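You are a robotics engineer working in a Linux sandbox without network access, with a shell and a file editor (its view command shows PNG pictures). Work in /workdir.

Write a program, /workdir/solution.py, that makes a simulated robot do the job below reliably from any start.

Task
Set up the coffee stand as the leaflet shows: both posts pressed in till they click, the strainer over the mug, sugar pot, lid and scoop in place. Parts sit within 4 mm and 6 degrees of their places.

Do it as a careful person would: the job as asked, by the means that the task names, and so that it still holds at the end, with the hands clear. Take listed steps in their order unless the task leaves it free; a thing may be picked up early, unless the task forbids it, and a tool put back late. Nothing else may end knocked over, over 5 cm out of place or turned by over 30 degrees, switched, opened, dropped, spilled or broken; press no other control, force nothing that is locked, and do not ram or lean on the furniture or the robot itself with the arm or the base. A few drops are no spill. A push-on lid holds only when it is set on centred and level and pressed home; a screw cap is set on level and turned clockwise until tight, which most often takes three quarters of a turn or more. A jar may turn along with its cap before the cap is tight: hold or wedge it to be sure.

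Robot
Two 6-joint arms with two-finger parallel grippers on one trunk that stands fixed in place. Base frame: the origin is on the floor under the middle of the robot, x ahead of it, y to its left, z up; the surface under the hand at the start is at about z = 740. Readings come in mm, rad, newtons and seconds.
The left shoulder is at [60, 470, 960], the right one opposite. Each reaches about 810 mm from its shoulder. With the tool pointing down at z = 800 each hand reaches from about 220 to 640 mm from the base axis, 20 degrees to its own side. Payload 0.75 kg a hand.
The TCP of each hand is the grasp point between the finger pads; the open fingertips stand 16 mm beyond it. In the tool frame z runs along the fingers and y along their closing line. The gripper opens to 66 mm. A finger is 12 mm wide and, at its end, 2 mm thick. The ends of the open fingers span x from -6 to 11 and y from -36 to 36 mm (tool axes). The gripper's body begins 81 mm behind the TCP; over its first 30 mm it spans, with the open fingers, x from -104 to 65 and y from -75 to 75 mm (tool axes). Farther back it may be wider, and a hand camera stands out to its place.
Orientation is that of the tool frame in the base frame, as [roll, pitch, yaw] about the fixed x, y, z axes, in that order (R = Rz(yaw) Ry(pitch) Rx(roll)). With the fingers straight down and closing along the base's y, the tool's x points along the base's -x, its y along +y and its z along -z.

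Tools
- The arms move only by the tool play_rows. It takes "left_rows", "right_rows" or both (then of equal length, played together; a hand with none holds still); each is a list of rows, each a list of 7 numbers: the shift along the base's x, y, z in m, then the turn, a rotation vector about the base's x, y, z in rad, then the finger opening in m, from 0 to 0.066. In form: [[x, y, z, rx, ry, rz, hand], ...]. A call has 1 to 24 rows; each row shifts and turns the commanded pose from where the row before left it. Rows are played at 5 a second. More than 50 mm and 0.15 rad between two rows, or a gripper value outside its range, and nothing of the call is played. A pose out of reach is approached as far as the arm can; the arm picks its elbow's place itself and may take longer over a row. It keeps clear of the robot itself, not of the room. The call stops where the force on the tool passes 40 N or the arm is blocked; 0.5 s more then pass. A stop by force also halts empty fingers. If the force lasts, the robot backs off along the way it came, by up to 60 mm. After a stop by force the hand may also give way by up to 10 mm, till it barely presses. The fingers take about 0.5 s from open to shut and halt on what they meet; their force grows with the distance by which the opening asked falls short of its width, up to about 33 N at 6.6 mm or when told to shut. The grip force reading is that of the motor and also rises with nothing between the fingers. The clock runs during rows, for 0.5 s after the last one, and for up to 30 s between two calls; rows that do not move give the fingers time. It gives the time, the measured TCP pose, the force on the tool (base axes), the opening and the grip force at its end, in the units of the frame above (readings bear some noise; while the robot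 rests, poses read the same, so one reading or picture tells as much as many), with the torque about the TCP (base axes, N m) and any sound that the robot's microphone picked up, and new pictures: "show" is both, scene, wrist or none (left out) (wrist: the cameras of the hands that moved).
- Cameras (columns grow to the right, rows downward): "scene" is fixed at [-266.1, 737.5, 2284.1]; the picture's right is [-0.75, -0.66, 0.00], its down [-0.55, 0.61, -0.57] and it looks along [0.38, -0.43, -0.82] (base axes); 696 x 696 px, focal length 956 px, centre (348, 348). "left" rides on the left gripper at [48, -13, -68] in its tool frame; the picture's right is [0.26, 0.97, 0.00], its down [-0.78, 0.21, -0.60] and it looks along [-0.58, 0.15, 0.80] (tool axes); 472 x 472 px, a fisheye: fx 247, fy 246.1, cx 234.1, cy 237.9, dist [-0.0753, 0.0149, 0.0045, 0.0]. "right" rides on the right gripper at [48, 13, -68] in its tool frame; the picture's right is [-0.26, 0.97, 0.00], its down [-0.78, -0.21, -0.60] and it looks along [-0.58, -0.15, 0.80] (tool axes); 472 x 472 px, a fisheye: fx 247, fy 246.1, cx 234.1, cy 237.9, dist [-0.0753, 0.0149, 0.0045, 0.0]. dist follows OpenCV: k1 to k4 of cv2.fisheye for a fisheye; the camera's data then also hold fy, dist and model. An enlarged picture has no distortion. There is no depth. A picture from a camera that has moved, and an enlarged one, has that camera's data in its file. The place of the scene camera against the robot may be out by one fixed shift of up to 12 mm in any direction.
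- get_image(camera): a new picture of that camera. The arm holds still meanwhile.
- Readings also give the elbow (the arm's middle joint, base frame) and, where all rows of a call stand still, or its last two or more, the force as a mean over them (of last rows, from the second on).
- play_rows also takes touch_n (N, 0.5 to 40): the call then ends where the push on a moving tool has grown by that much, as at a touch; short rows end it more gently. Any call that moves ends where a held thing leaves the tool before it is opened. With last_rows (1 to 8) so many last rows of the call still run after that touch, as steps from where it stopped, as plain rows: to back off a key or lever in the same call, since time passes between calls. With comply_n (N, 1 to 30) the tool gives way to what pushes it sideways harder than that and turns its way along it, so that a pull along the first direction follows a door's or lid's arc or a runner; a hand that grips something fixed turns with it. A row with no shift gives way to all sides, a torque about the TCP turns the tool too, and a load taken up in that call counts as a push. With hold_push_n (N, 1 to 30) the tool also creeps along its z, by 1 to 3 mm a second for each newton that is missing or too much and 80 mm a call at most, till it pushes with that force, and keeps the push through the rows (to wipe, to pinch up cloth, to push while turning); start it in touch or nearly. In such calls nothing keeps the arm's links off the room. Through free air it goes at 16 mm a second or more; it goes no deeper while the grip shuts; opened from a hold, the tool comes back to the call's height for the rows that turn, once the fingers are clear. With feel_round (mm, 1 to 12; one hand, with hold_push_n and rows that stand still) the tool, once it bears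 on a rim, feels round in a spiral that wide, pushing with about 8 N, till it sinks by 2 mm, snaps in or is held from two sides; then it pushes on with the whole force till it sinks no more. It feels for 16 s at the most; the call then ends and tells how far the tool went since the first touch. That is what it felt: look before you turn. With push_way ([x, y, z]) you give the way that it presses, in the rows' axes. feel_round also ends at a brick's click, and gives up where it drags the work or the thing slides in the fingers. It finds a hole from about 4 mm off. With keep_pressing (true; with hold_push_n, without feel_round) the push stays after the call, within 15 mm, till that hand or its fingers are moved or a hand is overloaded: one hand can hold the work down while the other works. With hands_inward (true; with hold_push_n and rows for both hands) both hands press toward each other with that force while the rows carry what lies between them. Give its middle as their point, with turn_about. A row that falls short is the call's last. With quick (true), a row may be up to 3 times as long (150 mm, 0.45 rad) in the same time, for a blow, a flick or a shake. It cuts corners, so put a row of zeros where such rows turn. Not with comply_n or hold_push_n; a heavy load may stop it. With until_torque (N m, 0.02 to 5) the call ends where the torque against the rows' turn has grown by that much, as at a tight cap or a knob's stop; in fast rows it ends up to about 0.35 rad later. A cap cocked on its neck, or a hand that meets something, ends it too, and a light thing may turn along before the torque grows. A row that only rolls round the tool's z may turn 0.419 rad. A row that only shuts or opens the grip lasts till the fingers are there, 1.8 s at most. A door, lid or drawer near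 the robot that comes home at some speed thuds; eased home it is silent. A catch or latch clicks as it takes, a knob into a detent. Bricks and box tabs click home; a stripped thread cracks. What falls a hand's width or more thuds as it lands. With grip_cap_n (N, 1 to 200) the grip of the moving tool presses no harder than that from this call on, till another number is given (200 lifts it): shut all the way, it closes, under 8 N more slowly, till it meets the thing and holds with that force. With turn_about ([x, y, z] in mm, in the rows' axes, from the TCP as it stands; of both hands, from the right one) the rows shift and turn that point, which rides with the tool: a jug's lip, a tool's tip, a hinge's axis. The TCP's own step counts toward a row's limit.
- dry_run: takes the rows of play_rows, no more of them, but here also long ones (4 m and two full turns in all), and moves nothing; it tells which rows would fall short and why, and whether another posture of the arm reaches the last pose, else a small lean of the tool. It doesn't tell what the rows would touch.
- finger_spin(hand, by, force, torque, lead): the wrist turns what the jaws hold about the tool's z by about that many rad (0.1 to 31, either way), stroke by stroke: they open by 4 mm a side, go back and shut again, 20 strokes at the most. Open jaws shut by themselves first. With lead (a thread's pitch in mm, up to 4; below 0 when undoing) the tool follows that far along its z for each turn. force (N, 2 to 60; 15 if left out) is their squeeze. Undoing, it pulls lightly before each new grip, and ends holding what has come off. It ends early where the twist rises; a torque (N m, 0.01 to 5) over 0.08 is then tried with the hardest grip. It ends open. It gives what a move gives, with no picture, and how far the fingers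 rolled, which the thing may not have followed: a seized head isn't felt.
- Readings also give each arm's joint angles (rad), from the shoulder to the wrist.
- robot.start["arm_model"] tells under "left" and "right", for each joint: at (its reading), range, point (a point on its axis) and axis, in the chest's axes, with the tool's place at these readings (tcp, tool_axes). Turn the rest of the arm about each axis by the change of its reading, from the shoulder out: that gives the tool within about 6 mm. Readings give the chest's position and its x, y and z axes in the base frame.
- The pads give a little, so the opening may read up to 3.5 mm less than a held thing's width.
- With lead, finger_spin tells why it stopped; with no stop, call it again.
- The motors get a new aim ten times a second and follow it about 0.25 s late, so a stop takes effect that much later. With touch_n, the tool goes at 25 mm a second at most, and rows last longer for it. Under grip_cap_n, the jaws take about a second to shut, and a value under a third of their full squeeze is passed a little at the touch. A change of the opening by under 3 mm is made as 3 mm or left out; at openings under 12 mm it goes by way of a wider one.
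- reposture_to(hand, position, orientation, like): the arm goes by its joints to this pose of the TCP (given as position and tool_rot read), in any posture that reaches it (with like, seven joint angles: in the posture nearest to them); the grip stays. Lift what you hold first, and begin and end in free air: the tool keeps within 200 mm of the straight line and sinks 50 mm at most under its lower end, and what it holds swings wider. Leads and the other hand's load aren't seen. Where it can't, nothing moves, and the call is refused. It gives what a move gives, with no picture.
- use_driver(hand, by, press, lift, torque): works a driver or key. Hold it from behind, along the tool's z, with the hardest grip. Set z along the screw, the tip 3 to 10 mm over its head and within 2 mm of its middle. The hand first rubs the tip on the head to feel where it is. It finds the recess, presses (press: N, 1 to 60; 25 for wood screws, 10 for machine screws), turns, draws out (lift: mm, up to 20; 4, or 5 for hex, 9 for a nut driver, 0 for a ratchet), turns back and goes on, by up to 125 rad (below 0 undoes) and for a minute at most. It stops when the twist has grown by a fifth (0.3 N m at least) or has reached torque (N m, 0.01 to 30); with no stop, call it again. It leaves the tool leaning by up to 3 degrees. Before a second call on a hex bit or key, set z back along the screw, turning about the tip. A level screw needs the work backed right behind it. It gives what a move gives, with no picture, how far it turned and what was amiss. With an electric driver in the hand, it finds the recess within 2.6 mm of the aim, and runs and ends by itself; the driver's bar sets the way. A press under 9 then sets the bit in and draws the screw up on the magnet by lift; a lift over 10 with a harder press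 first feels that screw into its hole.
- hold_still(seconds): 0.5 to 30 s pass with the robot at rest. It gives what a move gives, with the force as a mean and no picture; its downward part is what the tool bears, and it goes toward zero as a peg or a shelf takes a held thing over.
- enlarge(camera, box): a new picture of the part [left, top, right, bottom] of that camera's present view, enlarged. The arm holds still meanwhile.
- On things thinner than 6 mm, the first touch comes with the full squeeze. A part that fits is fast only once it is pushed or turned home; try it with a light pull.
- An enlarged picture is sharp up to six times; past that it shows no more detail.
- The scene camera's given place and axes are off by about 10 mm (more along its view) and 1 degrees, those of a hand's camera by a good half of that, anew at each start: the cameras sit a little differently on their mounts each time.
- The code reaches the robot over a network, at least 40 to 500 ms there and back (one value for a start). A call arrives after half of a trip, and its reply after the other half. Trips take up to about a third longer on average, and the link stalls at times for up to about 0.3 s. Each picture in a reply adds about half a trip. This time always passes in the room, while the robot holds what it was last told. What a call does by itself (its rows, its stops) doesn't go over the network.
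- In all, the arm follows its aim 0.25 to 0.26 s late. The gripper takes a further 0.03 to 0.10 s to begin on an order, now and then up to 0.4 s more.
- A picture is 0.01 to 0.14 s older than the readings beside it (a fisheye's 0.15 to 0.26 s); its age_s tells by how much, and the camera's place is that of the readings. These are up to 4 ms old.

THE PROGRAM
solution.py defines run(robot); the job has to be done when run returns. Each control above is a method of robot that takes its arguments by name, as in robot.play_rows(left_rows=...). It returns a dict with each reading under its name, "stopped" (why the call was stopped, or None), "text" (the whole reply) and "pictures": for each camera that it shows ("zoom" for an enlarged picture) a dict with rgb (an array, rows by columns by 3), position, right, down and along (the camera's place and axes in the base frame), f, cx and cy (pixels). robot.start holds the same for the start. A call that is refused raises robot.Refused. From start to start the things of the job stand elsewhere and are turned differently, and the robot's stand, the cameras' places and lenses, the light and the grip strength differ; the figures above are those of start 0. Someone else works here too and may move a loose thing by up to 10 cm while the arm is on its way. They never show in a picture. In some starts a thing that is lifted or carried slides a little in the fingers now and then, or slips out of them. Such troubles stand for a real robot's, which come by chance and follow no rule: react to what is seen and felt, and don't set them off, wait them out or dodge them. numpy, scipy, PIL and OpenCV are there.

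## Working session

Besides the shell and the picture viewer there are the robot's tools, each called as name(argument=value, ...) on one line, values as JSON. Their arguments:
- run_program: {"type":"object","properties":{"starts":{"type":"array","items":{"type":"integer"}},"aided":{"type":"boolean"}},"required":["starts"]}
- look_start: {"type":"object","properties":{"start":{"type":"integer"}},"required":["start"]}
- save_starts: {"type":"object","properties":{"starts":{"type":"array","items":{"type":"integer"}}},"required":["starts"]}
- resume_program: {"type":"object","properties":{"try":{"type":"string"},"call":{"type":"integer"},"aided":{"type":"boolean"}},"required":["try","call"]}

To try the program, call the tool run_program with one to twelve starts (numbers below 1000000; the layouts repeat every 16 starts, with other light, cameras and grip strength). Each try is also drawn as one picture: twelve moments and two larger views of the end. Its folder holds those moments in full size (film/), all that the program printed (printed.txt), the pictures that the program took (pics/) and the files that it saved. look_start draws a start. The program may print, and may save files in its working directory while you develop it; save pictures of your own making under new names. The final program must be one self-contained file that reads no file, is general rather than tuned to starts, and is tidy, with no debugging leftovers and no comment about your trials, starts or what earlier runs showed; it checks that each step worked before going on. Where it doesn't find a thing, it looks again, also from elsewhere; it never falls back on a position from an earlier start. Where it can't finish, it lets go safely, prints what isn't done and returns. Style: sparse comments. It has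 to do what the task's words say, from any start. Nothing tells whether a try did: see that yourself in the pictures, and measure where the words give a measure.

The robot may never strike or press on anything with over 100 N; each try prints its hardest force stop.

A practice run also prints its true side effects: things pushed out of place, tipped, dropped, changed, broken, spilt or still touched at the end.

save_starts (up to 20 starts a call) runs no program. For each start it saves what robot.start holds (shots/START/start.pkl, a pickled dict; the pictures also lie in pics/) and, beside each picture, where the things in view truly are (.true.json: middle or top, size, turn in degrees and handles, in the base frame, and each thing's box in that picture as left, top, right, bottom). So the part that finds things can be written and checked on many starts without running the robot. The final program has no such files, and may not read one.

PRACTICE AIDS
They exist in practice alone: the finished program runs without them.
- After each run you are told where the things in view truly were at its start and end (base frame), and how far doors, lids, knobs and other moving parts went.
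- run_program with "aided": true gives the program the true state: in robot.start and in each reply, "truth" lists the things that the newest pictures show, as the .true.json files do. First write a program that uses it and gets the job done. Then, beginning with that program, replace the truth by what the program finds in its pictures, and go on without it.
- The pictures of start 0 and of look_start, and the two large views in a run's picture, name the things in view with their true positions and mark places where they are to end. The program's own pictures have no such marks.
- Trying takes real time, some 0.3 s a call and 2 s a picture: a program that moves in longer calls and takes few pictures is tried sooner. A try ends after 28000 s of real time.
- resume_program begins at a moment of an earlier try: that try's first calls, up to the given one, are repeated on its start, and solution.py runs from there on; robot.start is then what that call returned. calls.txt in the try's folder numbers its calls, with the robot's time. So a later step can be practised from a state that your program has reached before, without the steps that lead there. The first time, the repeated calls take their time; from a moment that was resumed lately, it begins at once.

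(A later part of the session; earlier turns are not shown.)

```bash
cd /workdir; cat dev/lib.py; cat dev/final.py; cat dev/log.py; cat dev/dbg.py; python3 dev/final.py 023; python3 dev/final.py 022;  python3 dev/final.py 019
```

```text
import sys,json,glob,pickle,time,os
for f in sorted(glob.glob('/workdir/src/[a-z]_*.py')): exec(compile(open(f).read(),f,'exec'))
sys.path.insert(0,'/workdir/dev')
from mont import mont
np.set_printoptions(suppress=True,linewidth=200,precision=2)
NAMES={'stand base':'base','coffee scoop':'scoop','enamel mug':'mug','sugar pot':'pot','sugar pot lid':'lid','ring yoke':'yoke','flannel strainer':'strainer','turned post':'post','strainer beaker':'beaker','yoke rest':'rest','peg block':'block'}
def note(*a): pass
def truths(s):
    th={}
    for f in glob.glob(f'/workdir/shots/{s%16}/pics/*.true.json'):
        for t in json.load(open(f))['things']: th[(t['name'],round(t['centre'][1]))]=t
    return list(th.values())
def compare(w,tr):
    o=[]
    for t in w.things:
        n=t.name.split('_')[0]
        if t.T is None: o.append(f'{t.name}:MISSING'); continue
        c=[x for x in tr if NAMES.get(x['name'])==n]
        if not c: continue
        m=apply(t.pose,{'mug':(0,-10,28),'strainer':(0,-24,-24)}.get(n,t.kind.mid)); x=min(c,key=lambda x:norm(m-x['centre'])); e=m-x['centre']
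        yaw=yaw_of(t.pose) if n!='scoop' else math.atan2(t.pose[1,0],t.pose[0,0])
        f=2 if n=='scoop' else t.kind.fold; ey=wrap((yaw-x['yaw']*DEG)*f)/f/DEG if f else 0
        o.append(f'{t.name[:6]} {norm(e[:2]):.1f}'+(f'z{e[2]:.0f}' if abs(e[2])>1.5 else '')+(f'@{ey:.0f}' if abs(ey)>1.5 else '')+('!!' if norm(e)>5 or abs(ey)>6 else ''))
    return ' '.join(o)
def draw(w,v,k=2,things=None):
    v.locate(); im=cv2.resize(v.raw[:,:,::-1],None,fx=k,fy=k,interpolation=cv2.INTER_CUBIC); op=round(v.opening,1)
    items=[(t.kind.shape,v.tool@t.T if t.holder else t.T,w.scenery(v,t)) for t in (things or w.known()) if not t.holder or t.holder is v.arm]+[(fingers(op,0,30),v.tool,[(fingers(op,30),v.tool)]+w.scenery(v)[1:])]
    for parts,T,oth in items:
        o=Outline(v,parts,T,oth)
        if len(o)<2: continue
        o.search(4); m,t=o.match(T,2)
        for u,mm,tt,ww in zip(o.uv,m,t,o.weight):
            cv2.circle(im,tuple(int(a) for a in (u*k-.5)*16),18,(0,255,0) if abs(mm)<1.5 and tt/ww>.25 else ((0,0,255) if ww>.9 else (0,200,255)),-1,cv2.LINE_AA,4)
    return im
def mkarms(s=0):
    class R: start=pickle.load(open(f'/workdir/shots/{s%16}/start.pkl','rb'))
    return [Arm(R,h) for h in ('left','right')]
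def mkview(arms,rec):
    side,tag,q,op,f,c,raw=rec; a=arms[side=='right']; a.q,a.opening=q,op; v=View(dict(f=f,cx=c[0],cy=c[1],rgb=raw),a); v.tag=tag; return v
def truth_world(s):
    arms=mkarms(s); w=World(arms); tr={}
    for t in truths(s): tr.setdefault(NAMES.get(t['name']),[]).append(t)
    def P(t,z=740): return flat_pose(*t['centre'][:2],z,t['yaw']*DEG)
    def at(th,T,mid,c): w.put(th,shifted(T,(np.array(c)-apply(T,mid))*[1,1,0]))
    for n in ('base','pot','lid','rest'):
        if n in tr: w.put(getattr(w,n),P(tr[n][0]))
    t=tr['mug'][0]; at(w.mug,P(t),(0,-10,28),t['centre'])
    t=tr['strainer'][0]; at(w.strainer,P(t,820),(0,-24,-24),t['centre']); w.put(w.beaker,flat_pose(*w.strainer.T[:2,3],740))
    t=tr['yoke'][0]; w.put(w.yoke,P(t,t['centre'][2]-6))
    t=tr['scoop'][0]; at(w.scoop,P(t,0)@SCOOP.rests[0],SCOOP.mid,t['centre'])
    a,b=sorted(tr['post'],key=lambda t:t['centre'][1]); w.put(w.post_a,P(a,748)); w.put(w.post_b,P(b,748))
    d=np.subtract(b['centre'],a['centre']); w.put(w.block,flat_pose(*a['centre'][:2],740,math.atan2(d[1],d[0])))
    w.put(w.leaflet,flat_pose(875,60,740))
    return w
def survey_file(s): return pickle.load(open(f'/workdir/runs/00{8+(s>7)}_start{s}/views.pkl','rb'))
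def seen_world(s):
    w=World(mkarms(s)); T=survey_file(s)[1]
    for t in w.things: w.put(t,T[t.name])
    if w.scoop.T[2,1]<0: w.scoop.T=w.scoop.T@pose(rot_z(PI))
    w.post_a.depth=w.post_b.depth=14; w.strainer.depth=60
    return w
def topview(w,k=.55,extra=()):
    im=np.full((int(640*k),int(1150*k),3),235,np.uint8); f=lambda P:np.c_[(600-P[:,1])*k,(830-P[:,0])*k].astype(int)
    for a in w.arms:
        for r in (590,690): cv2.circle(im,tuple(f(a.shoulder[None])[0].tolist()),int(r*k),(200,200,200),1)
    col=dict(base=(60,100,170),leaflet=(150,150,150),block=(90,190,210),beaker=(120,120,120),rest=(90,190,210),mug=(170,60,20),pot=(0,0,200),lid=(0,0,120),scoop=(0,150,0),post_a=(0,0,0),post_b=(0,0,0),yoke=(30,70,140),strainer=(160,0,160))
    for t in w.known():
        P=t.cloud
        if t.name=='base': P=P[(P[:,2]<760)|(np.abs(t.kind.cloud[:,1]+56)<1)]; P=P[P[:,2]>745]
        for u in f(P): cv2.circle(im,tuple(u.tolist()),0,col[t.name])
    for P in extra:
        for u in f(P): cv2.circle(im,tuple(u.tolist()),1,(255,0,0))
    return im
def dbg(run): return pickle.load(open(glob.glob(f'/workdir/runs/*{run}')[-1]+'/dbg.pkl','rb'))
def aims(run):
    S=dbg(run); arms=dict(zip(('left','right'),mkarms())); C={}; out=[]; last={}; bias={}
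    for i,(n,k,r,p) in enumerate(S['replies']):
        if n=='reposture_to': C[k['hand']]=pose(Rotation.from_euler('xyz',k['orientation']).as_matrix(),k['position']); arms[k['hand']].note(r); last[k['hand']]=(arms[k['hand']].inverse(C[k['hand']]),arms[k['hand']].q)
        if n!='play_rows': continue
        for side,a in arms.items():
            if side+'_rows' in k and C.get(side) is not None:
                for row in k[side+'_rows']: C[side]=nudged(C[side],np.r_[np.array(row[:3])*1000,row[3:6]])
                a.note(r)
                if r['stopped']: C[side]=a.read
                elif 'hold_push_n' in k: C[side]=None; continue
                nxt=S['replies'][i+1] if i+1<len(S['replies']) else [0]; cam=nxt[0]=='enlarge' and nxt[1]['camera']==side
                if cam: bias[side]=between(a.read,camera_of(nxt[3]['zoom'])@inv(CAMERAS[side]))
                a.q=a.inverse(nudged(a.read,bias.get(side,np.zeros(6))))
                aim=a.inverse(C[side]); out.append(dict(i=i+1,side=side,aim=aim,q=a.q,aim0=last[side][0],q0=last[side][1],rows=len(k[side+'_rows']),stopped=r['stopped'],cam=cam,force=a.force,t=r['clock'],arm=a)); last[side]=(aim,a.q)
    return out
def snap(run,call,name=None,k=0):
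    run=glob.glob(f'/workdir/runs/*{run}')[-1]; S=_cache.setdefault(run,None) or _cache.__setitem__(run,pickle.load(open(run+'/dbg.pkl','rb'))) or _cache[run]
    s=[s for s in S['snaps'] if s[0]==call and name in (None,s[1])][k]; call,name,side,q,op,f,c,st,fit,r=s
    arms=mkarms(); w=World(arms); w.P=st['P'].astype(float)
    for a,x in zip(arms,st['arms']): a.offsets,a.camera,a.white,a.q,a.opening,a.grip=x
    for t in w.things:
        t.T,t.rest,h,sup,t.seat,t.depth=st['things'][t.name]; t.holder=h and arms[h=='right']; t.support=sup and getattr(w,sup)
        if h: t.holder.held=t
    a=arms[side=='right']; keep=a.q,a.opening; a.q,a.opening=q,op
    v=View(dict(f=f,cx=c[0],cy=c[1],rgb=cv2.imread(sorted(glob.glob(f'{run}/pics/*_zoom.png'),key=lambda f:int(f.split('/')[-1].split('_')[0]))[sum(x[0]=='enlarge' for x in S['replies'][:call])-1])[:,:,::-1].copy()),a); a.q,a.opening=keep
    t=getattr(w,name); t.fitT=fit
    return w,v,t
_cache={}

def show(items,cols=3,size=600,fit=True):
    ims=[];labs=[]
    for it in items:
        w,v,t=snap(*it)
        if fit: t.T=inv(v.tool)@t.fitT if t.holder else t.fitT
        ims.append(draw(w,v,2,[t])); labs.append(' '.join(map(str,it)))
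    mont(ims,'/tmp/a.png',cols,size,labs)
def loose(w,v,t,T=None,shape=None,sig=(4,4,4,.1,.1,.1),n=6):
    v.locate(); T=t.fitT if T is None else T; S=np.diag(np.square(sig)); oth=w.scenery(v,t); rng=np.random.default_rng(0)
    return max((refine(v,shape or t.kind.shape,shifted(T,rng.normal(size=3)*1.5*(k>0)),T,S,oth,(20,12,7,4)) for k in range(n)),key=lambda f:f.quality)
def restore(st):
    arms=mkarms(); w=World(arms); w.P=st['P'].astype(float)
    for a,x in zip(arms,st['arms']): a.offsets,a.camera,a.white,a.q,a.opening,a.grip=x
    for t in w.things:
        t.T,t.rest,h,sup,t.seat,t.depth=st['things'][t.name]; t.holder=h and arms[h=='right']; t.support=sup and getattr(w,sup)
        if h: t.holder.held=t
    return w
def load(run):
    run=glob.glob(f'/workdir/runs/*{run}')[-1]
    if run not in _cache: _cache[run]=pickle.load(open(run+'/dbg.pkl','rb'))
    return run,_cache[run]
def oldview(w,run,call,side,q,op,f,c):
    run,S=load(run); a=w.arms[side=='right']; keep=a.q,a.opening; a.q,a.opening=q,op
    v=View(dict(f=f,cx=c[0],cy=c[1],rgb=cv2.imread(sorted(glob.glob(f'{run}/pics/*_zoom.png'),key=lambda f:int(f.split('/')[-1].split('_')[0]))[sum(x[0]=='enlarge' for x in S['replies'][:call])-1])[:,:,::-1].copy()),a); a.q,a.opening=keep
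    return v
def inq(run,k):
    r=load(run)[1]['inq'][k]; w=restore(r['state']); t=getattr(w,r['name']); t.last=r['last'] is not None and Spot(r['last']) or None; t.astray=True
    q=Inquiry(w,t,[Spot(inv(getattr(w,n).T)@T,getattr(w,n),d) for T,n,d in r['spots']]); q.guess=r['guess']
    q.truth=[x for x in r['truth'] if NAMES.get(x['name'])==t.name.split('_')[0]]
    return q,[oldview(w,run,*v) for v in r['views']],r['close']
def showguess(q,views,T):
    q.world.put(q.thing,T); ims=[draw(q.world,v,2,[q.thing]) for v in views]; q.thing.T=None; return ims
import sys,glob,pickle,os,re,math,numpy as np
N={'stand base':'base','coffee scoop':'scoop','enamel mug':'mug','sugar pot':'pot','sugar pot lid':'lid','ring yoke':'yoke','flannel strainer':'strainer','turned post':'post'}
NOM=dict(mug=(-35,0,786,(0,-10),360),pot=(80,-18,781,(0,0),0),lid=(80,-18,811,(0,0),0),scoop=(85,36,800,(0,0),360),yoke=(-35,0,900,(0,0),180),strainer=(-35,0,883,(0,-24),360))
def R(a): a=math.radians(a); return np.array([[math.cos(a),-math.sin(a)],[math.sin(a),math.cos(a)]])
def judge(tr):
    b=tr['base'][0]; o=[]; ok=True
    for n in ('mug','pot','lid','scoop','post','yoke','strainer'):
        if n not in tr: o.append(n+' ?'); ok=False; continue
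        for c,yaw in tr[n]:
            if n=='post':
                p=R(-b[1])@(np.array(c[:2])-b[0][:2]); e=min((p-(x,0) for x in(-93,23)),key=np.linalg.norm); dz=c[2]-829; dy=0
            else:
                x,y,z,off,f=NOM[n]; e=R(-b[1])@(np.array(c[:2])-R(yaw)@off-b[0][:2])-(x,y); dz=c[2]-z; dy=(yaw-b[1]+f/2)%f-f/2 if f else 0
            bad=np.linalg.norm(e)>4 or abs(dz)>(0.6 if n=='post' else 2) or abs(dy)>6; ok&=not bad
            o.append(f'{n[:5]} {np.linalg.norm(e):.1f}'+(f'[{e[0]:.1f} {e[1]:.1f}]' if n=='strainer' else '')+(f'z{dz:+.0f}' if dz else '')+(f'@{dy:+.0f}' if abs(dy)>1 else '')+'!!'*bool(bad))
    return ('OK  ' if ok else 'BAD ')+' '.join(o)
if __name__=='__main__':
  for pat in sys.argv[1:]:
    for r in sorted(glob.glob(f'/workdir/runs/{pat}*')):
        if not os.path.exists(r+'/dbg.pkl'): continue
        tr={}
        for n,k,rep,p in pickle.load(open(r+'/dbg.pkl','rb'))['replies']:
            new={}
            for t in rep.get('truth') or []:
                if t['name'] in N: new.setdefault(N[t['name']],[]).append((t['centre'],t['yaw']))
            if len(new.get('post',[0,0]))<2: del new['post']
            tr.update(new)
        if 'base' in tr: print(r.split('/')[-1],judge(tr))
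import sys,re,glob
run=glob.glob(f'/workdir/runs/*{sys.argv[1]}')[-1]; t0=float(sys.argv[2]) if len(sys.argv)>2 else 0; t1=float(sys.argv[3]) if len(sys.argv)>3 else 1e9; lvl=int(sys.argv[4]) if len(sys.argv)>4 else 1
first=None
for l in open(run+'/log.txt'):
    try: t=float(l.split()[0])
    except: print(l[:200].rstrip()); continue
    if not t0<=t<=t1: continue
    l=re.sub(r'\s+',' ',l).replace('[ ','[').replace(' ]',']').replace('-0. ','0 ').replace('. ',' ').replace('.]',']').replace(' [0.0s]','')
    if ' see ' in l:
        if lvl==0 or ' None q0.00' in l: continue
        m=re.search(r' d\[(.*?)\]\[(.*?)\]',l); d=[abs(float(x)) for x in m[1].split()]; a=[abs(float(x)) for x in m[2].split()]
        if lvl==1 and ('#26 ' in l or ' None ' in l or (' True ' in l and max(d)<1.5 and max(a[:2])<1.5)): continue
    if lvl<2 and (' settle ' in l or '#26 ' in l): continue
    print(l[:190])


# ======== debugging wrapper
import pickle, time as _time, traceback
np.set_printoptions(suppress=True, linewidth=250, precision=1)
_S = dict(clock=0.0, calls=0, snaps=[], truth={}, pic=None, replies=[])
_NAMES={'stand base':'base','coffee scoop':'scoop','enamel mug':'mug','sugar pot':'pot','sugar pot lid':'lid','ring yoke':'yoke','flannel strainer':'strainer','turned post':'post','strainer beaker':'beaker','yoke rest':'rest','peg block':'block'}
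def note(*a):
    line = ' '.join((f'{x:.1f}' if isinstance(x, float) else str(x)).replace('\n', ' | ') for x in a)
    with open('log.txt', 'a') as f: f.write(f"{_S['clock']:6.1f} #{_S['calls']} {line}\n")
    if line.startswith('====='): print(f"{_S['clock']:.0f}", line[6:], end='; ')
class _Robot:
    def __init__(s, r): s._r = r; s.start = r.start; s.Refused = r.Refused
    def __getattr__(s, n):
        f = getattr(s._r, n)
        def g(**k):
            try: rep = f(**k)
            except Exception as e:
                note('REFUSED', n, e); raise
            if _S['calls'] > globals().get('MAXCALLS', 1100): raise RuntimeError('too many calls')
            _S['calls'] += 1; _S['clock'] = rep.get('clock', _S['clock'])
            if rep.get('truth'): _S['truth'] = rep['truth']
            if rep.get('stopped'): note('STOP', n, rep['stopped'])
            for l in rep['text'].split('\n'):
                if any(x in l for x in ('sound', 'heard', 'thud', 'click', 'reach')): note('TEXT', l[:200])
            _S['replies'].append((n, k, {a: b for a, b in rep.items() if a != 'pictures'}, {c: {a: b for a, b in p.items() if a != 'rgb'} for c, p in (rep.get('pictures') or {}).items()}))
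            return rep
        return g
_view_init = View.__init__
def _vi(s, p, a):
    _view_init(s, p, a); s.call = _S['calls']; s.truth = _S['truth']
View.__init__ = _vi
def _state(w):
    return dict(P=w.P.astype(np.float32), arms=[(a.offsets.copy(), a.camera.copy(), a.white, a.q.copy(), a.opening, a.grip) for a in w.arms],
                things={t.name: (t.T, t.rest, t.holder and t.holder.side, t.support and t.support.name, t.seat, t.depth) for t in w.things})
def _err(view, t):
    c = [x for x in view.truth if _NAMES.get(x['name']) == t.name.split('_')[0]]
    if not c or t.T is None: return ''
    m = apply(t.pose, {'mug': (0, -10, 28), 'strainer': (0, -24, -24)}.get(t.name, t.kind.mid)); x = min(c, key=lambda x: norm(m - x['centre']))
    return f"err{m - x['centre']} true{x['centre']} yaw{x['yaw']:.0f}/{yaw_of(t.pose) / DEG:.0f} tilt{x['tilt']}/{tilt_of(t.pose) / DEG:.0f}"
_sight = World.sight
def _si(w, view, t, *a, **k):
    st = _state(w); A = inv(view.arm.tool_at(view.q)) @ t.T if not t.holder else t.T
    r = _sight(w, view, t, *a, **k)
    B = inv(view.arm.tool_at(view.q)) @ t.T if not t.holder else t.T; d = between(A, B); R = view.tool[:3, :3]
    _S['snaps'].append((view.call, t.name, view.arm.side, view.q, view.opening, view.f, view.centre, st, t.fit.T, r))
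    note(f"   see {t.name}{'*' * bool(t.holder)} p{view.call} {r} q{t.fit.quality:.2f} c{t.fit.cover:.0f} d{R @ d[:3]}{R @ d[3:] / DEG}", _err(view, t))
    return r
World.sight = _si
_consider = Inquiry.consider
def _co(q, views, close):
    t0 = _time.process_time(); t = q.thing
    _S.setdefault('inq', []).append(dict(name=t.name, state=_state(q.world), close=close, guess=q.guess, last=t.last and t.last.T, truth=views[0].truth,
        spots=[(s.T, s.support.name, s.depth) for s in q.spots], views=[(v.call, v.arm.side, v.q, v.opening, v.f, v.centre) for v in views]))
    r = _consider(q, views, close)
    tr = [(x['centre'], x['tilt']) for x in views[0].truth if _NAMES.get(x['name']) == t.name.split('_')[0]]
    note(f"  INQ{len(_S['inq']) - 1} {t.name} {'close' if close else 'wide'} p{views[0].call}", *[f"{m:.2f}{np.round(v, 2).tolist()}{apply(g[0], t.kind.mid).round()}t{tilt_of(g[0]) / DEG:.0f}" for m, v, g in q.results[:2]], 'true', tr, f'[{_time.process_time() - t0:.0f}s]')
    return r
Inquiry.consider = _co
def _wrap(cls, name, fmt):
    f = getattr(cls, name)
    def g(*a, **k):
        t = _time.process_time(); r = f(*a, **k); note(fmt(r, *a, **k), f'[{_time.process_time() - t:.1f}s]'); return r
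    setattr(cls, name, g)
_wrap(World, 'find', lambda r, w, t, *a, **k: f"  find {t.name} {r}")
_wrap(Job, 'plan', lambda r, j, t, *a, **k: f"PLAN {t.name} " + ('none' if not r else f"{r.arm.side} cost{r.cost:.1f} w{r.grip.width} gc{r.grip.cost:.1f} lean{math.acos(-r.pick[2, 2]) / DEG:.0f}>{math.acos(-r.drop[2, 2]) / DEG:.0f} to {r.spot.support and r.spot.support.name}{r.spot.T[:3, 3]}"))
for _n in ('make_room', 'rake', 'open_route'): _wrap(Job, _n, lambda r, j, t, _n=_n: f'REMEDY {_n} {t.name} {r}')
_wrap(Arm, 'settle', lambda r, a, T, p=(0, 0, 0), *x, **k: f"  settle {apply(T, p) - apply(a.tool, p)}{between(a.tool, T)[3:] / DEG} f{a.force}")
_wrap(Arm, 'set_grip', lambda r, a, o, *x, **k: f"  grip {o} -> {a.opening:.1f} f{a.force}")
_run = run
def run(robot):
    _S['start'] = {a: ({c: {x: y for x, y in p.items() if x != 'rgb'} for c, p in b.items()} if a == 'pictures' else b) for a, b in robot.start.items()}
    try: _run(_Robot(robot))
    except Exception: note(traceback.format_exc()); print(traceback.format_exc()[-600:])
    finally: pickle.dump(_S, open('dbg.pkl', 'wb'))
023_start100 OK  mug 1.0 pot 0.3 lid 1.1 scoop 0.5 post 0.4 post 0.1 yoke 1.1 strai 3.0[-0.5 -3.0]
023_start103 OK  mug 1.0 pot 2.0 lid 2.0 scoop 1.0 post 0.8 post 0.2 yoke 0.4 strai 0.6[-0.5 0.2]
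023_start107 OK  mug 1.2 pot 0.9 lid 0.2 scoop 0.6 post 0.7 post 0.1 yoke 1.0 strai 1.1[-1.0 -0.2]
023_start111 BAD mug 481.1z-18@-34!! pot 2.5 lid 1.5 scoop 1.1 post 0.6 post 0.9 yoke 0.9 strai 2.3[0.2 2.3]
023_start124 OK  mug 0.3 pot 0.9 lid 0.9 scoop 0.8 post 0.2 post 1.3 yoke 1.0 strai 2.6[0.8 -2.5]@+2
023_start142 OK  mug 0.6 pot 0.9 lid 0.9 scoop 0.7 post 0.5 post 0.3 yoke 1.1 strai 1.8[-1.8 -0.2]
023_start96 OK  mug 0.5 pot 1.2 lid 1.3 scoop 0.6 post 0.5 post 0.3 yoke 0.6 strai 0.3[0.3 -0.1]
023_start97 OK  mug 0.3 pot 0.4 lid 0.4 scoop 0.7 post 0.6 post 0.9 yoke 0.9 strai 0.4[0.3 0.2]
023_start98 OK  mug 0.9 pot 1.7 lid 1.7 scoop 0.9 post 0.5 post 0.5 yoke 0.2 strai 1.7[1.7 0.5]
023_start99 OK  mug 0.8 pot 1.0 lid 1.0 scoop 0.7 post 0.7 post 0.4 yoke 1.0 strai 3.6[3.6 -0.3]
022_start126 OK  mug 0.6 pot 1.7 lid 1.7 scoop 0.8 post 0.5 post 0.3 yoke 0.8 strai 1.2[-0.6 1.0]
022_start142 OK  mug 1.1@+2 pot 1.8 lid 2.3 scoop 0.8 post 0.5 post 0.7 yoke 0.8 strai 3.6[3.5 0.9]
022_start80 OK  mug 0.9 pot 0.9 lid 0.3 scoop 0.5 post 0.7 post 1.1 yoke 1.4 strai 2.7[-2.1 1.7]
022_start82 OK  mug 0.7 pot 1.1 lid 0.7 scoop 0.9 post 0.5 post 0.5 yoke 0.2 strai 1.5[-0.4 1.5]
022_start85 OK  mug 1.1 pot 0.8 lid 1.8 scoop 0.6 post 0.8 post 0.2 yoke 0.8 strai 2.8[-0.2 2.8]
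022_start86 OK  mug 0.5 pot 1.0 lid 1.0 scoop 0.9 post 0.2 post 1.0 yoke 0.6 strai 0.7[0.4 -0.5]
022_start88 OK  mug 0.5 pot 2.4 lid 2.7 scoop 0.6 post 0.3 post 1.2 yoke 0.5 strai 2.4[2.2 -0.8]
022_start89 OK  mug 1.1 pot 1.1 lid 1.1 scoop 0.4 post 0.5 post 0.9 yoke 1.1 strai 3.2[-3.1 -1.0]
022_start91 OK  mug 0.3 pot 1.9 lid 2.9 scoop 0.5 post 1.3 post 0.1 yoke 0.1 strai 0.5[-0.4 -0.1]
022_start93 OK  mug 0.5 pot 1.2 lid 2.2 scoop 0.9 post 0.2 post 0.9 yoke 0.2 strai 2.3[-0.9 2.1]
019_start65 OK  mug 0.7 pot 1.8 lid 0.8 scoop 1.2 post 0.6 post 0.9 yoke 0.4 strai 2.1[-1.8 1.0]
019_start66 OK  mug 0.9 pot 1.6 lid 1.6 scoop 0.9 post 1.0 post 0.9 yoke 1.0 strai 1.8[-1.7 -0.6]
019_start67 OK  mug 0.8 pot 1.7 lid 1.9 scoop 0.9 post 0.7 post 0.4 yoke 1.0 strai 0.9[0.9 0.3]
019_start68 OK  mug 1.0 pot 1.1 lid 2.1 scoop 0.6 post 0.4 post 0.9 yoke 1.5 strai 2.1[-2.1 0.1]@+2
019_start70 BAD mug 0.2 pot 0.3 lid 1.3 scoop 1.6@+169!! post 0.7 post 1.2 yoke 0.4 strai 2.8[-2.7 0.8]
019_start71 OK  mug 1.7 pot 2.0 lid 2.7 scoop 1.0 post 0.5 post 0.2 yoke 0.4 strai 1.5[-1.5 -0.2]
019_start72 OK  mug 0.7 pot 0.5 lid 1.7 scoop 1.0 post 0.2 post 0.5 yoke 0.3 strai 1.7[0.9 1.5]
019_start74 OK  mug 1.0 pot 0.6 lid 1.6 scoop 1.1 post 0.7 post 1.0 yoke 0.6 strai 2.2[0.1 2.2]
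019_start76 OK  mug 0.7 pot 2.0 lid 1.6 scoop 1.3 post 0.4 post 1.1 yoke 0.4 strai 3.0[2.0 2.2]
019_start77 OK  mug 0.5 pot 2.2 lid 3.2 scoop 1.5 post 0.2 post 0.2 yoke 0.2 strai 2.6[-1.7 -2.0]
019_start78 OK  mug 1.4 pot 1.5 lid 1.5 scoop 0.6 post 0.5 post 0.7 yoke 0.8 strai 0.3[0.2 0.2]
019_start79 OK  mug 0.5 pot 1.8 lid 2.7 scoop 0.8 post 0.6 post 1.0 yoke 0.2 strai 1.9[0.3 -1.9]
```

```bash
cd /workdir; cat src/e_arm.py; cat src/d_view.py
```

```text
# ---------------------------------------------------------------- the arms

UPPER, CRANK, FORE, HAND = math.hypot(60, 300), math.atan2(60, 300), 300.0, 199.7
LOW = np.array([-2.9, -1.7, 0.42, -2.6, 0.25, -2.9])
HIGH = np.array([2.9, 1.17, 2.95, 2.6, 2.13, 2.9])
PARK = np.array([-0.1, -0.3, 1.6, 0, 1.84, 0])
SPRINGS = np.array([130, 265, 220, 100, 130, 100]) * 1000.0
OPEN = 66.0
METRES = np.array([1000, 1000, 1000, 1, 1, 1])
CAMERAS = {"left": pose(rotv([-0.5442, -0.4184, 1.2639]), (47.7, -12.7, -67.7)),
           "right": pose(rotv([-0.4485, -0.5823, 1.7589]), (47.6, 12.6, -68.0))}
FISHEYE = np.array([[247, 0, 234.1], [0, 246.1, 237.9], [0, 0, 1]]), np.array([-0.0753, 0.0149, 0.0045, 0])


class Setback(Exception):
    """A step did not go as planned."""


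class Replan(Setback):
    """Things are not where the plan took them to be."""


class Lost(Setback):
    """A thing has gone from its place or from the hand."""

    def __init__(self, thing):
        super().__init__("the %s is not where it was" % thing.name)
        self.thing = thing


def camera_of(picture):
    U, _, V = np.linalg.svd(np.array([picture["right"], picture["down"], picture["along"]]).T)
    return pose(U @ V, picture["position"])


class Arm:
    """One arm. Joint vectors are as the motors read them; tool_at and solve give and take true poses."""

    def __init__(self, robot, side):
        self.robot, self.side = robot, side
        self.sign = -1 if side == "left" else 1
        self.shoulder = np.array([60, -470.0 * self.sign, 960])
        self.offsets, self.camera, self.white = np.zeros(6), CAMERAS[side], np.ones(3)
        self.held, self.grip, self.width = None, OPEN, 0.0
        self.trim, self.way, self.bias = np.zeros((2, 6)), np.zeros(6), np.zeros(6)
        self.note(robot.start)
        self.set_aim(self.q + self.lag(self.q)[0])
        lens = inv(self.read) @ camera_of(robot.start["pictures"][side])
        self.lens = lens if norm(between(lens, self.camera)[:3]) > 2.2 else self.camera

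    def frames(self, q):
        """The axes of the six joints, a point on each, and the tool's pose."""
        waist = rot_z(self.sign * q[0])
        elbow = self.shoulder + waist @ rot_y(q[1] + CRANK)[:, 2] * UPPER
        fore = waist @ rot_y(q[1] + q[2])
        wrist = elbow + FORE * fore[:, 2]
        rolled = fore @ rot_z(self.sign * q[3])
        R = rolled @ rot_y(q[4]) @ rot_z(self.sign * q[5])
        axes = np.array([self.sign * Z, waist[:, 1], waist[:, 1], self.sign * fore[:, 2], rolled[:, 1], self.sign * R[:, 2]])
        return axes, np.array([self.shoulder, self.shoulder, elbow, wrist, wrist, wrist]), pose(R, wrist + HAND * R[:, 2])

    def forward(self, q):
        return self.frames(q)[2]

    def inverse(self, T):
        """Joint angles for one pose or many; NaN where the wrist cannot get there."""
        W = T[..., :3, 3] - HAND * T[..., :3, 2] - self.shoulder
        turn, out = np.arctan2(W[..., 1], W[..., 0]), np.hypot(W[..., 0], W[..., 1])
        far = np.hypot(out, W[..., 2])
        cos = (UPPER ** 2 + far ** 2 - FORE ** 2) / (2 * UPPER * far)
        upper = np.arctan2(out, W[..., 2]) - np.arccos(np.where(np.abs(cos) < 1, cos, np.nan))
        fore = np.arctan2(out - UPPER * np.sin(upper), W[..., 2] - UPPER * np.cos(upper))
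        c, s, cf, sf = np.cos(turn), np.sin(turn), np.cos(fore), np.sin(fore)
        M = np.stack([c * cf, s * cf, -sf, -s, c, 0 * c, c * sf, s * sf, cf], -1).reshape(T[..., :3, :3].shape) @ T[..., :3, :3]
        return np.stack([self.sign * turn, upper - CRANK, fore - upper + CRANK,
                         self.sign * np.arctan2(M[..., 1, 2], M[..., 0, 2]), np.arccos(np.clip(M[..., 2, 2], -1, 1)),
                         self.sign * np.arctan2(M[..., 2, 1], -M[..., 2, 0])], -1)

    def tool_at(self, q):
        return self.forward(q + self.offsets)

    def solve(self, T):
        return self.inverse(T) - self.offsets

    def jacobian(self, q, point):
        axes, origins, _ = self.frames(q + self.offsets)
        return np.vstack([np.cross(axes, point - origins).T, axes.T])

    @property
    def tool(self):
        return self.tool_at(self.q)

    def note(self, reply):
        side = self.side
        self.read = pose(Rotation.from_euler("xyz", reply[side + "_tool_rot"]).as_matrix(), reply[side + "_position"])
        self.q = self.inverse(nudged(self.read, self.bias))
        if np.isnan(self.q).any():
            self.q = np.delete(reply[side + "_joint angles"], 2)
        self.opening = max(0.0, float(reply[side + "_opening"]))
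        self.force = np.array(reply.get(side + "_mean force", reply[side + "_contact_force"]), float)  # dbg
        if self.held and self.held.kind is POST and any(sound in str(reply.get("heard")) for sound in ("snap", "click")):
            self.held.fast = True
        return reply

    def call(self, tool, **arguments):
        try:
            return getattr(self.robot, tool)(**arguments)
        except self.robot.Refused as refusal:
            raise Setback("the %s arm refused: %s" % (self.side, refusal)) from refusal

    def lag(self, q):
        """How far the aim leads a joint at rest under gravity, and the width of its friction to either side."""
        upper, fore, out = math.sin(q[1] + CRANK), math.sin(q[1] + q[2]), self.forward(np.r_[0, q[1:]])[0, 2]
        sag = [0, 2 - 17.5 * upper - 16.5 * fore - 1.6 * out, -1.5 - 3 * fore - 4.6 * out,
               8 * math.sin(q[3]) * math.sin(q[4]), -1 - 2 * out, 0]
        return np.array(sag) / 1000, np.array([2.3, 5.2 + 10.5 * upper + 7.7 * fore, 5.3, 2, 2.5, 2]) / 1000

    def lead(self, q, way):
        sag, friction = self.lag(q)
        up, down = self.trim
        return sag + way * friction + ((1 + way) * up + (1 - way) * down) / 2

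    def set_aim(self, q):
        self.aim, self.command = q.copy(), self.forward(q)

    def row(self, T):
        """The row that takes the commanded pose to T."""
        step = np.round(between(self.command, T) / METRES, 4)
        self.command = nudged(self.command, step * METRES)
        return [*step, self.grip / 1000]

    def send(self, aims, rest=0, **options):
        """Plays the aims, one to a row, and then some still rows."""
        if not np.isfinite(aims).all():
            raise Setback("the %s arm cannot reach that far" % self.side)
        rows = []
        for aim in aims:
            count, steps = 0, [np.full(6, np.inf)]
            while max(max(norm(s[:3]) / 49, norm(s[3:]) / 0.148) for s in steps) > 1:
                count += 1
                poses = [self.forward(q) for q in np.linspace(self.aim, aim, count + 1)]
                steps = [between(A, B) for A, B in zip(poses, poses[1:])]
            rows += [self.row(T) for T in poses[1:]]
            self.aim = aim
        rows += [[0, 0, 0, 0, 0, 0, self.grip / 1000]] * rest
        for first in range(0, len(rows), 24):
            reply = self.note(self.call("play_rows", **{self.side + "_rows": rows[first:first + 24]}, **options))
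            stopped = reply["stopped"] or "out of reach" * ("out of reach" in reply["text"])
            if stopped:
                self.set_aim(self.q)
            if self.held and ("left the tool" in stopped or self.opening < 0.4 * self.width):
                raise Lost(self.held)
            if stopped:
                return stopped
        return None

    def head(self, dq):
        """Notes which way each joint turns last."""
        self.way = np.where(np.abs(dq) > 0.0005, np.sign(dq), self.way)

    def follow(self, path, speed=40.0, rest=0, **options):
        """Goes along the joint path, easing in and out, with sag and friction made up for."""
        path = np.array([self.q] + list(path))
        if not np.isfinite(path).all():
            raise Setback("the %s arm cannot reach that far" % self.side)
        poses = [self.forward(q) for q in path]
        steps = [between(A, B) for A, B in zip(poses, poses[1:])]
        length = np.r_[0, np.cumsum([max(norm(s[:3]), 320 * norm(s[3:]), 1e-6) for s in steps])]
        count = math.ceil(length[-1] / speed)
        pace = np.minimum(1, 0.4 * np.minimum(np.arange(1, count + 3), np.arange(count + 2, 0, -1))) if count > 1 else [1]
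        marks = np.r_[0, np.cumsum(pace)] / np.sum(pace) * length[-1]
        points = np.array([np.interp(marks, length, joint) for joint in path.T]).T
        aims = []
        for last, q in zip(points, points[1:]):
            self.head(q - last)
            aims.append(q + self.lead(q, self.way))
        return self.send(aims, rest, **options)

    def learn(self, goal, rate):
        """Trims the lead by what a move in free air fell short."""
        share = np.where(np.outer([1, -1], self.way) < 0, [0.6, 0.6, 0.9, 1, 1, 1], 1)
        self.trim += share * np.clip(goal - self.q, -0.025, 0.025) * rate

    def go(self, path, speed=40.0, rest=2, **options):
        stopped = self.follow(path, speed, rest, **options)
        if stopped:
            raise Setback("the %s arm stopped: %s" % (self.side, stopped))
        self.learn(path[-1], 0.5 if rest > 1 else 0)

    def line(self, T, start=None, step=15.0):
        """Joints along the straight way to T."""
        start = self.tool if start is None else start
        d = between(start, T)
        count = math.ceil(max(norm(d[:3]) / step, norm(d[3:]) / 0.08, 1))
        return self.solve(np.array([nudged(start, d * k / count) for k in range(1, count + 1)]))

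    def glide(self, T, speed=12.0, rest=3, **options):
        path = self.line(T)
        if not within(path).all():
            raise Setback("the %s arm cannot reach that far" % self.side)
        self.go(path, speed, rest, **options)

    def inch(self, point, move, learn=0.7):
        """Shifts a point, given in the tool frame, by a short way. The wrist's joints stick, so they stay as they are."""
        dq = np.r_[np.linalg.solve(self.jacobian(self.q, apply(self.tool, point))[:3, :3], move), 0, 0, 0]
        goal = self.q + dq
        self.head(dq)
        if not self.send(np.linspace(self.q, goal, math.ceil(norm(move) / 3) + 1) + self.lead(goal, self.way), 3):
            self.learn(goal, learn)

    def settle(self, T, point=(0, 0, 0), near=0.7, tilt=0.015):
        """Brings the tool to T, and then the point, given in the tool frame, closer still."""
        for _ in range(3):
            miss = between(self.tool, T)
            if norm(miss[:3]) > 7 or norm(miss[3:]) > tilt:
                self.glide(T)
        for _ in range(3):
            miss = apply(T, point) - apply(self.tool, point)
            if norm(miss * [1, 1, 0.5]) > near:
                self.inch(point, miss)

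    def close_in(self, T, point=(0, 0, 0), learn=0.0):
        """The last few millimetres to T. Nothing is to be learnt from a move that may end in a touch."""
        self.inch(point, apply(T, point) - apply(self.tool, point), learn)

    def relax(self):
        """Takes the strain out of the joints, so that the hand stays where it is when it lets go."""
        self.send([self.q + self.lead(self.q, np.zeros(6))], 1)

    def press(self, T, point, force, rows=4, rest=2):
        """Aims past T by as much as the joints give when the point pushes with that force."""
        q = self.solve(T)
        give = self.jacobian(q, apply(T, point))[:3].T @ force / SPRINGS
        return self.send(np.linspace(self.aim, q + give + self.lead(q, np.sign(give)), rows + 1)[1:], rest)

    def resync(self, q):
        """Goes to q by its joints, which also makes the aim known exactly."""
        T = self.forward(q)
        self.note(self.call("reposture_to", hand=self.side, position=list(T[:3, 3]), like=list(np.insert(q, 2, 0)),
                            orientation=list(Rotation.from_matrix(T[:3, :3]).as_euler("xyz"))))
        self.set_aim(q)

    def set_grip(self, opening, rest=2, **options):
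        self.grip = float(np.clip(opening, 0, OPEN))
        return self.send([], rest, **options)

    def shoot(self, points=None):
        """An enlarged picture that takes in the points, or a wide one."""
        low, high = (95, 45), (375, 285)
        if points is not None:
            C = apply(inv(self.tool @ self.camera), points)
            C[:, 2] = np.maximum(C[:, 2], 0.35 * np.linalg.norm(C, axis=1))
            uv = cv2.fisheye.distortPoints((C[:, :2] / C[:, 2:])[None], *FISHEYE)[0]
            low = np.clip(uv.min(0), [85, 30], [330, 300])
            high = np.clip(uv.max(0), low + 60, [390, 360])
        picture = self.call("enlarge", camera=self.side, box=[int(v) for v in (*low, *high)])["pictures"]["zoom"]
        T = camera_of(picture) @ inv(self.lens)
        self.q, self.bias = self.inverse(T), between(self.read, T)
        return View(picture, self)


def within(q, margin=0.0):
    return ((q > LOW + margin) & (q < HIGH - margin)).all(-1)
# ---------------------------------------------------------------- pictures

PAINT_TONES = np.array([[0, -0.21, 0.08], [-0.5, 0.42, -0.35], [-0.1, 0.17, -0.42], [-0.7, 1.1, -0.05], [0, 0, -0.04],
                        [-1.6, -0.04, 0], [-1.1, -0.25, 0.45], [-1.5, 0.3, -0.25], [-0.2, -0.17, 0.08], [-0.4, 0.08, -0.12]])


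def step_up(x, lo, hi):
    return np.clip((x - lo) / (hi - lo), 0, 1)


def tones(rgb):
    """Log brightness, log red/green and log blue/green."""
    log = np.log(rgb + 8)
    return np.stack([np.log((rgb.mean(-1) + 8) / 170), log[..., 0] - log[..., 1], log[..., 2] - log[..., 1]], -1)


def paint_scores(rgb):
    """How well each colour suits each paint, from 0 to 1."""
    L, a, b = np.moveaxis(tones(rgb), -1, 0)
    warm = a - b
    yellow = step_up(-b - 0.25 * a, -0.02, 0.1)
    S = np.empty(L.shape + (10,), np.float32)
    S[..., TABLE] = step_up(-warm, -0.06, 0.08) * step_up(-b, -0.5, -0.35) * step_up(L, -1.7, -1.2)
    S[..., WOOD] = step_up(a, 0.03, 0.2) * np.maximum(yellow, step_up(-a, -0.4, -0.25)) * step_up(a + 0.55 * b, 0.0, 0.08)
    S[..., PINE] = step_up(-b, 0.05, 0.2) * step_up(a, -0.05, 0.04) * step_up(-a - 0.55 * b, -0.08, 0.02)
    S[..., RED] = step_up(a, 0.1, 0.5) * (1 - yellow * step_up(-a, -1.1, -0.8))
    S[..., WHITE] = step_up(warm, -0.26, -0.12) * step_up(-warm, -0.4, -0.25) * step_up(L, -1.2, -0.8)
    S[..., BLACK] = step_up(-np.abs(warm), -0.45, -0.25) * step_up(-L, 0.55, 1.0)
    S[..., NAVY] = step_up(b, 0.17, 0.3) * step_up(-L, 0.2, 0.5)
    S[..., HOLE] = step_up(-L, 0.5, 1.0)
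    S[..., STEEL] = 0.5
    S[..., SHADE] = step_up(warm, -0.2, -0.08) * step_up(-warm, -0.6, -0.4)
    return S


class View:
    """An enlarged picture from a hand camera, whose pose (x right, y down, z ahead) follows the calibration."""

    def __init__(self, picture, arm):
        self.arm, self.q, self.opening = arm, arm.q.copy(), arm.opening
        self.f, self.centre = picture["f"], np.array([picture["cx"], picture["cy"]])
        self.raw = picture["rgb"]
        self.size = len(self.raw)
        self.develop()
        self.locate()

    def develop(self):
        self.rgb = cv2.GaussianBlur(self.raw.astype(np.float32), (0, 0), 0.7) * np.float32(self.arm.white)
        self.S = paint_scores(self.rgb)

    def locate(self):
        self.tool = self.arm.tool_at(self.q)
        self.T = self.tool @ self.arm.camera

    @property
    def eye(self):
        return self.T[:3, 3]

    def project(self, P):
        C = (P - self.eye) @ self.T[:3, :3]
        return self.centre + self.f * C[..., :2] / np.maximum(C[..., 2:], 1.0)

    def rays(self, uv):
        uv = (np.asarray(uv, float) - self.centre) / self.f
        return unit(np.c_[uv, np.ones(len(uv))]) @ self.T[:3, :3].T

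    def on_plane(self, uv, z):
        D = self.rays(uv)
        return self.eye + D * ((z - self.eye[2]) / np.minimum(D[:, 2], -0.05))[:, None]

    def inside(self, uv, margin=2):
        return ((uv > margin) & (uv < self.size - margin)).all(-1)

    def sample(self, uv):
        uv = (uv - 0.5).astype(np.float32)
        return cv2.remap(self.rgb, uv[..., 0], uv[..., 1], cv2.INTER_LINEAR, borderMode=cv2.BORDER_REPLICATE)

    def score(self, uv, paint):
        ij = np.clip(uv.astype(int), 0, self.size - 1)
        return self.S[ij[..., 1], ij[..., 0], paint]


class Outline:
    """The edges of a body that a view should show, with the paint on either side of each."""

    def __init__(self, view, parts, T, others=(), pixels=6.0, margin=2):
        self.view = view
        local_eye = apply(inv(T), view.eye)
        gap = np.min([norm(local_eye - apply(p.at, p.mid)) for p in parts])
        self.step = float(np.clip(pixels * gap / view.f, 0.8, 8))
        L, W = edge_points(parts, local_eye, self.step)
        P = apply(T, L)
        uv = view.project(P)
        along = view.project(P + 0.1 * W @ T[:3, :3].T) - uv
        keep = view.inside(uv, margin) & ((P - view.eye) @ view.T[:3, 2] > 10)
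        self.id = np.flatnonzero(keep)
        L, P, uv, n = L[keep], P[keep], uv[keep], unit(along[keep])[:, ::-1] * [1, -1]
        depth = np.linalg.norm(P - view.eye, axis=1)
        off = n * np.clip(0.3 * view.f / depth, 0.4, 1.2)[:, None]
        hits = cast([(parts, T)] + list(others), view.eye, view.rays(np.vstack([uv - off, uv + off])))
        t, paint, normal, owner = (h.reshape(2, len(P), *h.shape[1:]) for h in hits)
        t = np.minimum(t, 1e4)
        seen = ((owner == 0) & (np.abs(t - depth) < 4)).any(0) & (t > depth - 4).all(0)
        seen &= ~((owner > 0) & (t < depth - 1)).any(0)
        crease = np.abs((normal[0] * normal[1]).sum(1)) < 0.9
        jump = np.abs(t[0] - t[1]) > 4
        differ = paint[0] != paint[1]
        keep = seen & (differ | crease | jump)
        self.id, self.L, self.uv, self.n, self.paint = self.id[keep], L[keep], uv[keep], n[keep], paint[:, keep]
        self.own = owner[:, keep] == 0
        self.outward = self.own[0] * 1.0 - self.own[1]
        self.bold = differ[keep]
        self.weight = np.where(differ, 1.0, np.where(jump, 0.45, 0.25))[keep]

    def __len__(self):
        return len(self.L)

    def search(self, reach):
        """The three likeliest edges across each point: their offsets in pixels and their strengths."""
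        s = np.arange(-reach - 3, reach + 4.0)
        uv = self.uv[:, None] + self.n[:, None] * s[:, None]
        side = self.n[:, None, ::-1] * [1.3, -1.3]
        F = (self.view.sample(uv) + self.view.sample(uv + side) + self.view.sample(uv - side)) / 3
        G = F[:, 4:-2] - F[:, 2:-4]
        grey = G.mean(2)
        grad = np.sqrt(0.5 * grey ** 2 + 1.5 * ((G - grey[..., None]) ** 2).sum(2))
        change = tones(F[:, 5:-1]) - tones(F[:, 1:-5])
        expected = PAINT_TONES[self.paint[1]] - PAINT_TONES[self.paint[0]]
        cue = expected * np.where(np.isin(self.paint, (BLACK, HOLE, NAVY)).any(0)[:, None], 1, [0.1, 1, 1])
        agree = (change * unit(cue)[:, None]).sum(2)
        gate = np.where(self.bold[:, None], 0.1 + 0.9 * step_up(agree, -0.04, 0.08), 1)
        S = paint_scores(F)
        k = np.arange(len(self))
        first, second = S[k, :, self.paint[0]], S[k, :, self.paint[1]]
        for own, suits in zip(self.own, (np.maximum(first[:, :-6], first[:, 1:-5]),
                                         np.maximum(second[:, 6:], second[:, 5:-1]))):
            gate = gate * np.where(own[:, None], 0.4 + 0.6 * suits, 0.6 + 0.4 * suits)
        mid, before, after = grad[:, 1:-1], grad[:, :-2], grad[:, 2:]
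        peak = (mid >= before) & (mid > after) & self.view.inside(uv[:, 4:-4], 1)
        sharp = mid / (F[:, 4:-4].mean(2) + 30)
        power = peak * gate[:, 1:-1] * sharp ** 2 / (sharp ** 2 + 0.04 ** 2) * (0.6 + 0.4 * step_up(sharp, 0, 0.25))
        where = s[4:-4] + 0.5 * (before - after) / np.minimum(before - 2 * mid + after, -1e-6)
        best = np.argsort(-power, axis=1)[:, :3]
        self.found, self.power = where[k[:, None], best], power[k[:, None], best]

    def match(self, T, sigma, swell=0.0):
        """Distance from each point of the body at T to its likeliest edge, and the trust in that edge."""
        now = ((self.view.project(apply(T, self.L)) - self.uv) * self.n).sum(1) + swell * self.outward
        miss = self.found - now[:, None]
        trust = self.power / (1 + (miss / sigma) ** 2) ** 2
        k = np.arange(len(self)), trust.argmax(1)
        return miss[k], trust[k] * self.weight

    def slopes(self, T):
        P = apply(T, self.L)
        C = (P - self.view.eye) @ self.view.T[:3, :3]
        g = np.c_[self.n, -(self.n * C[:, :2]).sum(1) / C[:, 2]] * self.view.f / C[:, 2:] @ self.view.T[:3, :3].T
        return np.c_[g, np.cross(P - T[:3, 3], g), self.outward]

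    def overlap(self, shifts, gap):
        """For each shift in the picture, how well the paints on both sides of the edges agree."""
        k = np.flatnonzero(self.bold)
        k = k[::len(k) // 150 + 1]
        if len(k) < 5:
            return np.zeros(len(shifts))
        total = 0
        for i, sign in ((0, -1), (1, 1)):
            uv = self.uv[k] + shifts[:, None]
            here = self.view.score(uv + sign * gap * self.n[k], self.paint[i, k])
            there = self.view.score(uv - sign * gap * self.n[k], self.paint[i, k])
            counts = np.where(self.own[i, k], 1.0, 0.4) * self.view.inside(uv)
            total = total + ((here - 0.6 * there) * counts).mean(1)
        return total / 1.4


class Fit:
    """A pose with its covariance. Quality is the share of the outline found; that has cover points and a length in mm."""

    def __init__(self, T, cov=None, quality=0.0, cover=0.0, step=0.0):
        self.T, self.cov, self.quality, self.cover, self.length = T, cov, quality, cover, cover * step


def slide(view, parts, T, others, reach, margin=2):
    """Moves the body across the picture, by up to reach mm, to where its colours agree best."""
    outline = Outline(view, parts, T, others, margin=margin)
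    if len(outline) < 8:
        return T, 0.0
    middle = apply(T, outline.L.mean(0))
    depth = (middle - view.eye) @ view.T[:3, 2]
    span = reach * view.f / depth
    best = np.zeros(2)
    for stride, count in ((max(span / 12, 1.5), 12), (max(span / 36, 1.0), 3)):
        grid = np.arange(-count, count + 1) * stride
        shifts = best + np.stack(np.meshgrid(grid, grid), -1).reshape(-1, 2)
        shifts = shifts[np.linalg.norm(shifts, axis=1) < span * 1.1 + 2]
        scores = outline.overlap(shifts, max(2.0, 0.8 * stride)) - 0.03 * (shifts ** 2).sum(1) / span ** 2
        best = shifts[scores.argmax()]
    ray = view.rays([view.project(middle) + best])[0]
    return shifted(T, view.eye + ray * norm(middle - view.eye) - middle), scores.max()


def refine(view, parts, T, prior, cov, others, reaches=(12, 7, 4)):
    """The pose whose outline lies best on the view's edges; the prior with its covariance holds it back.

    Light makes outlines swell or shrink by a pixel or so. That is fitted too, lest it be taken for nearness."""
    stiff, swell = block_diag(np.linalg.inv(cov), 1 / 0.7 ** 2), 0.0
    for reach in reaches:
        outline = Outline(view, parts, T, others)
        if len(outline) < 6:
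            return Fit(T)
        outline.search(reach)
        for sigma in np.geomspace(reach * 0.7, max(1.0, reach * 0.25), 6):
            miss, trust = outline.match(T, sigma, swell)
            J = outline.slopes(T)
            trust = trust * min(1.0, 150 / len(outline)) / (0.6 * sigma) ** 2
            info = stiff + J.T @ (J * trust[:, None])
            step = np.linalg.solve(info, stiff @ np.r_[between(T, prior), -swell] + J.T @ (miss * trust))
            T, swell = nudged(T, step[:6]), float(np.clip(swell + step[6], -1.5, 1.5))
    miss, trust = outline.match(T, 2.0, swell)
    weight = outline.weight ** 2
    found = np.minimum(trust / outline.weight / 0.45, 1) * (np.abs(miss) < 2)
    return Fit(T, np.linalg.inv(info)[:6, :6], found @ weight / weight.sum(), weight.sum(), outline.step)
```

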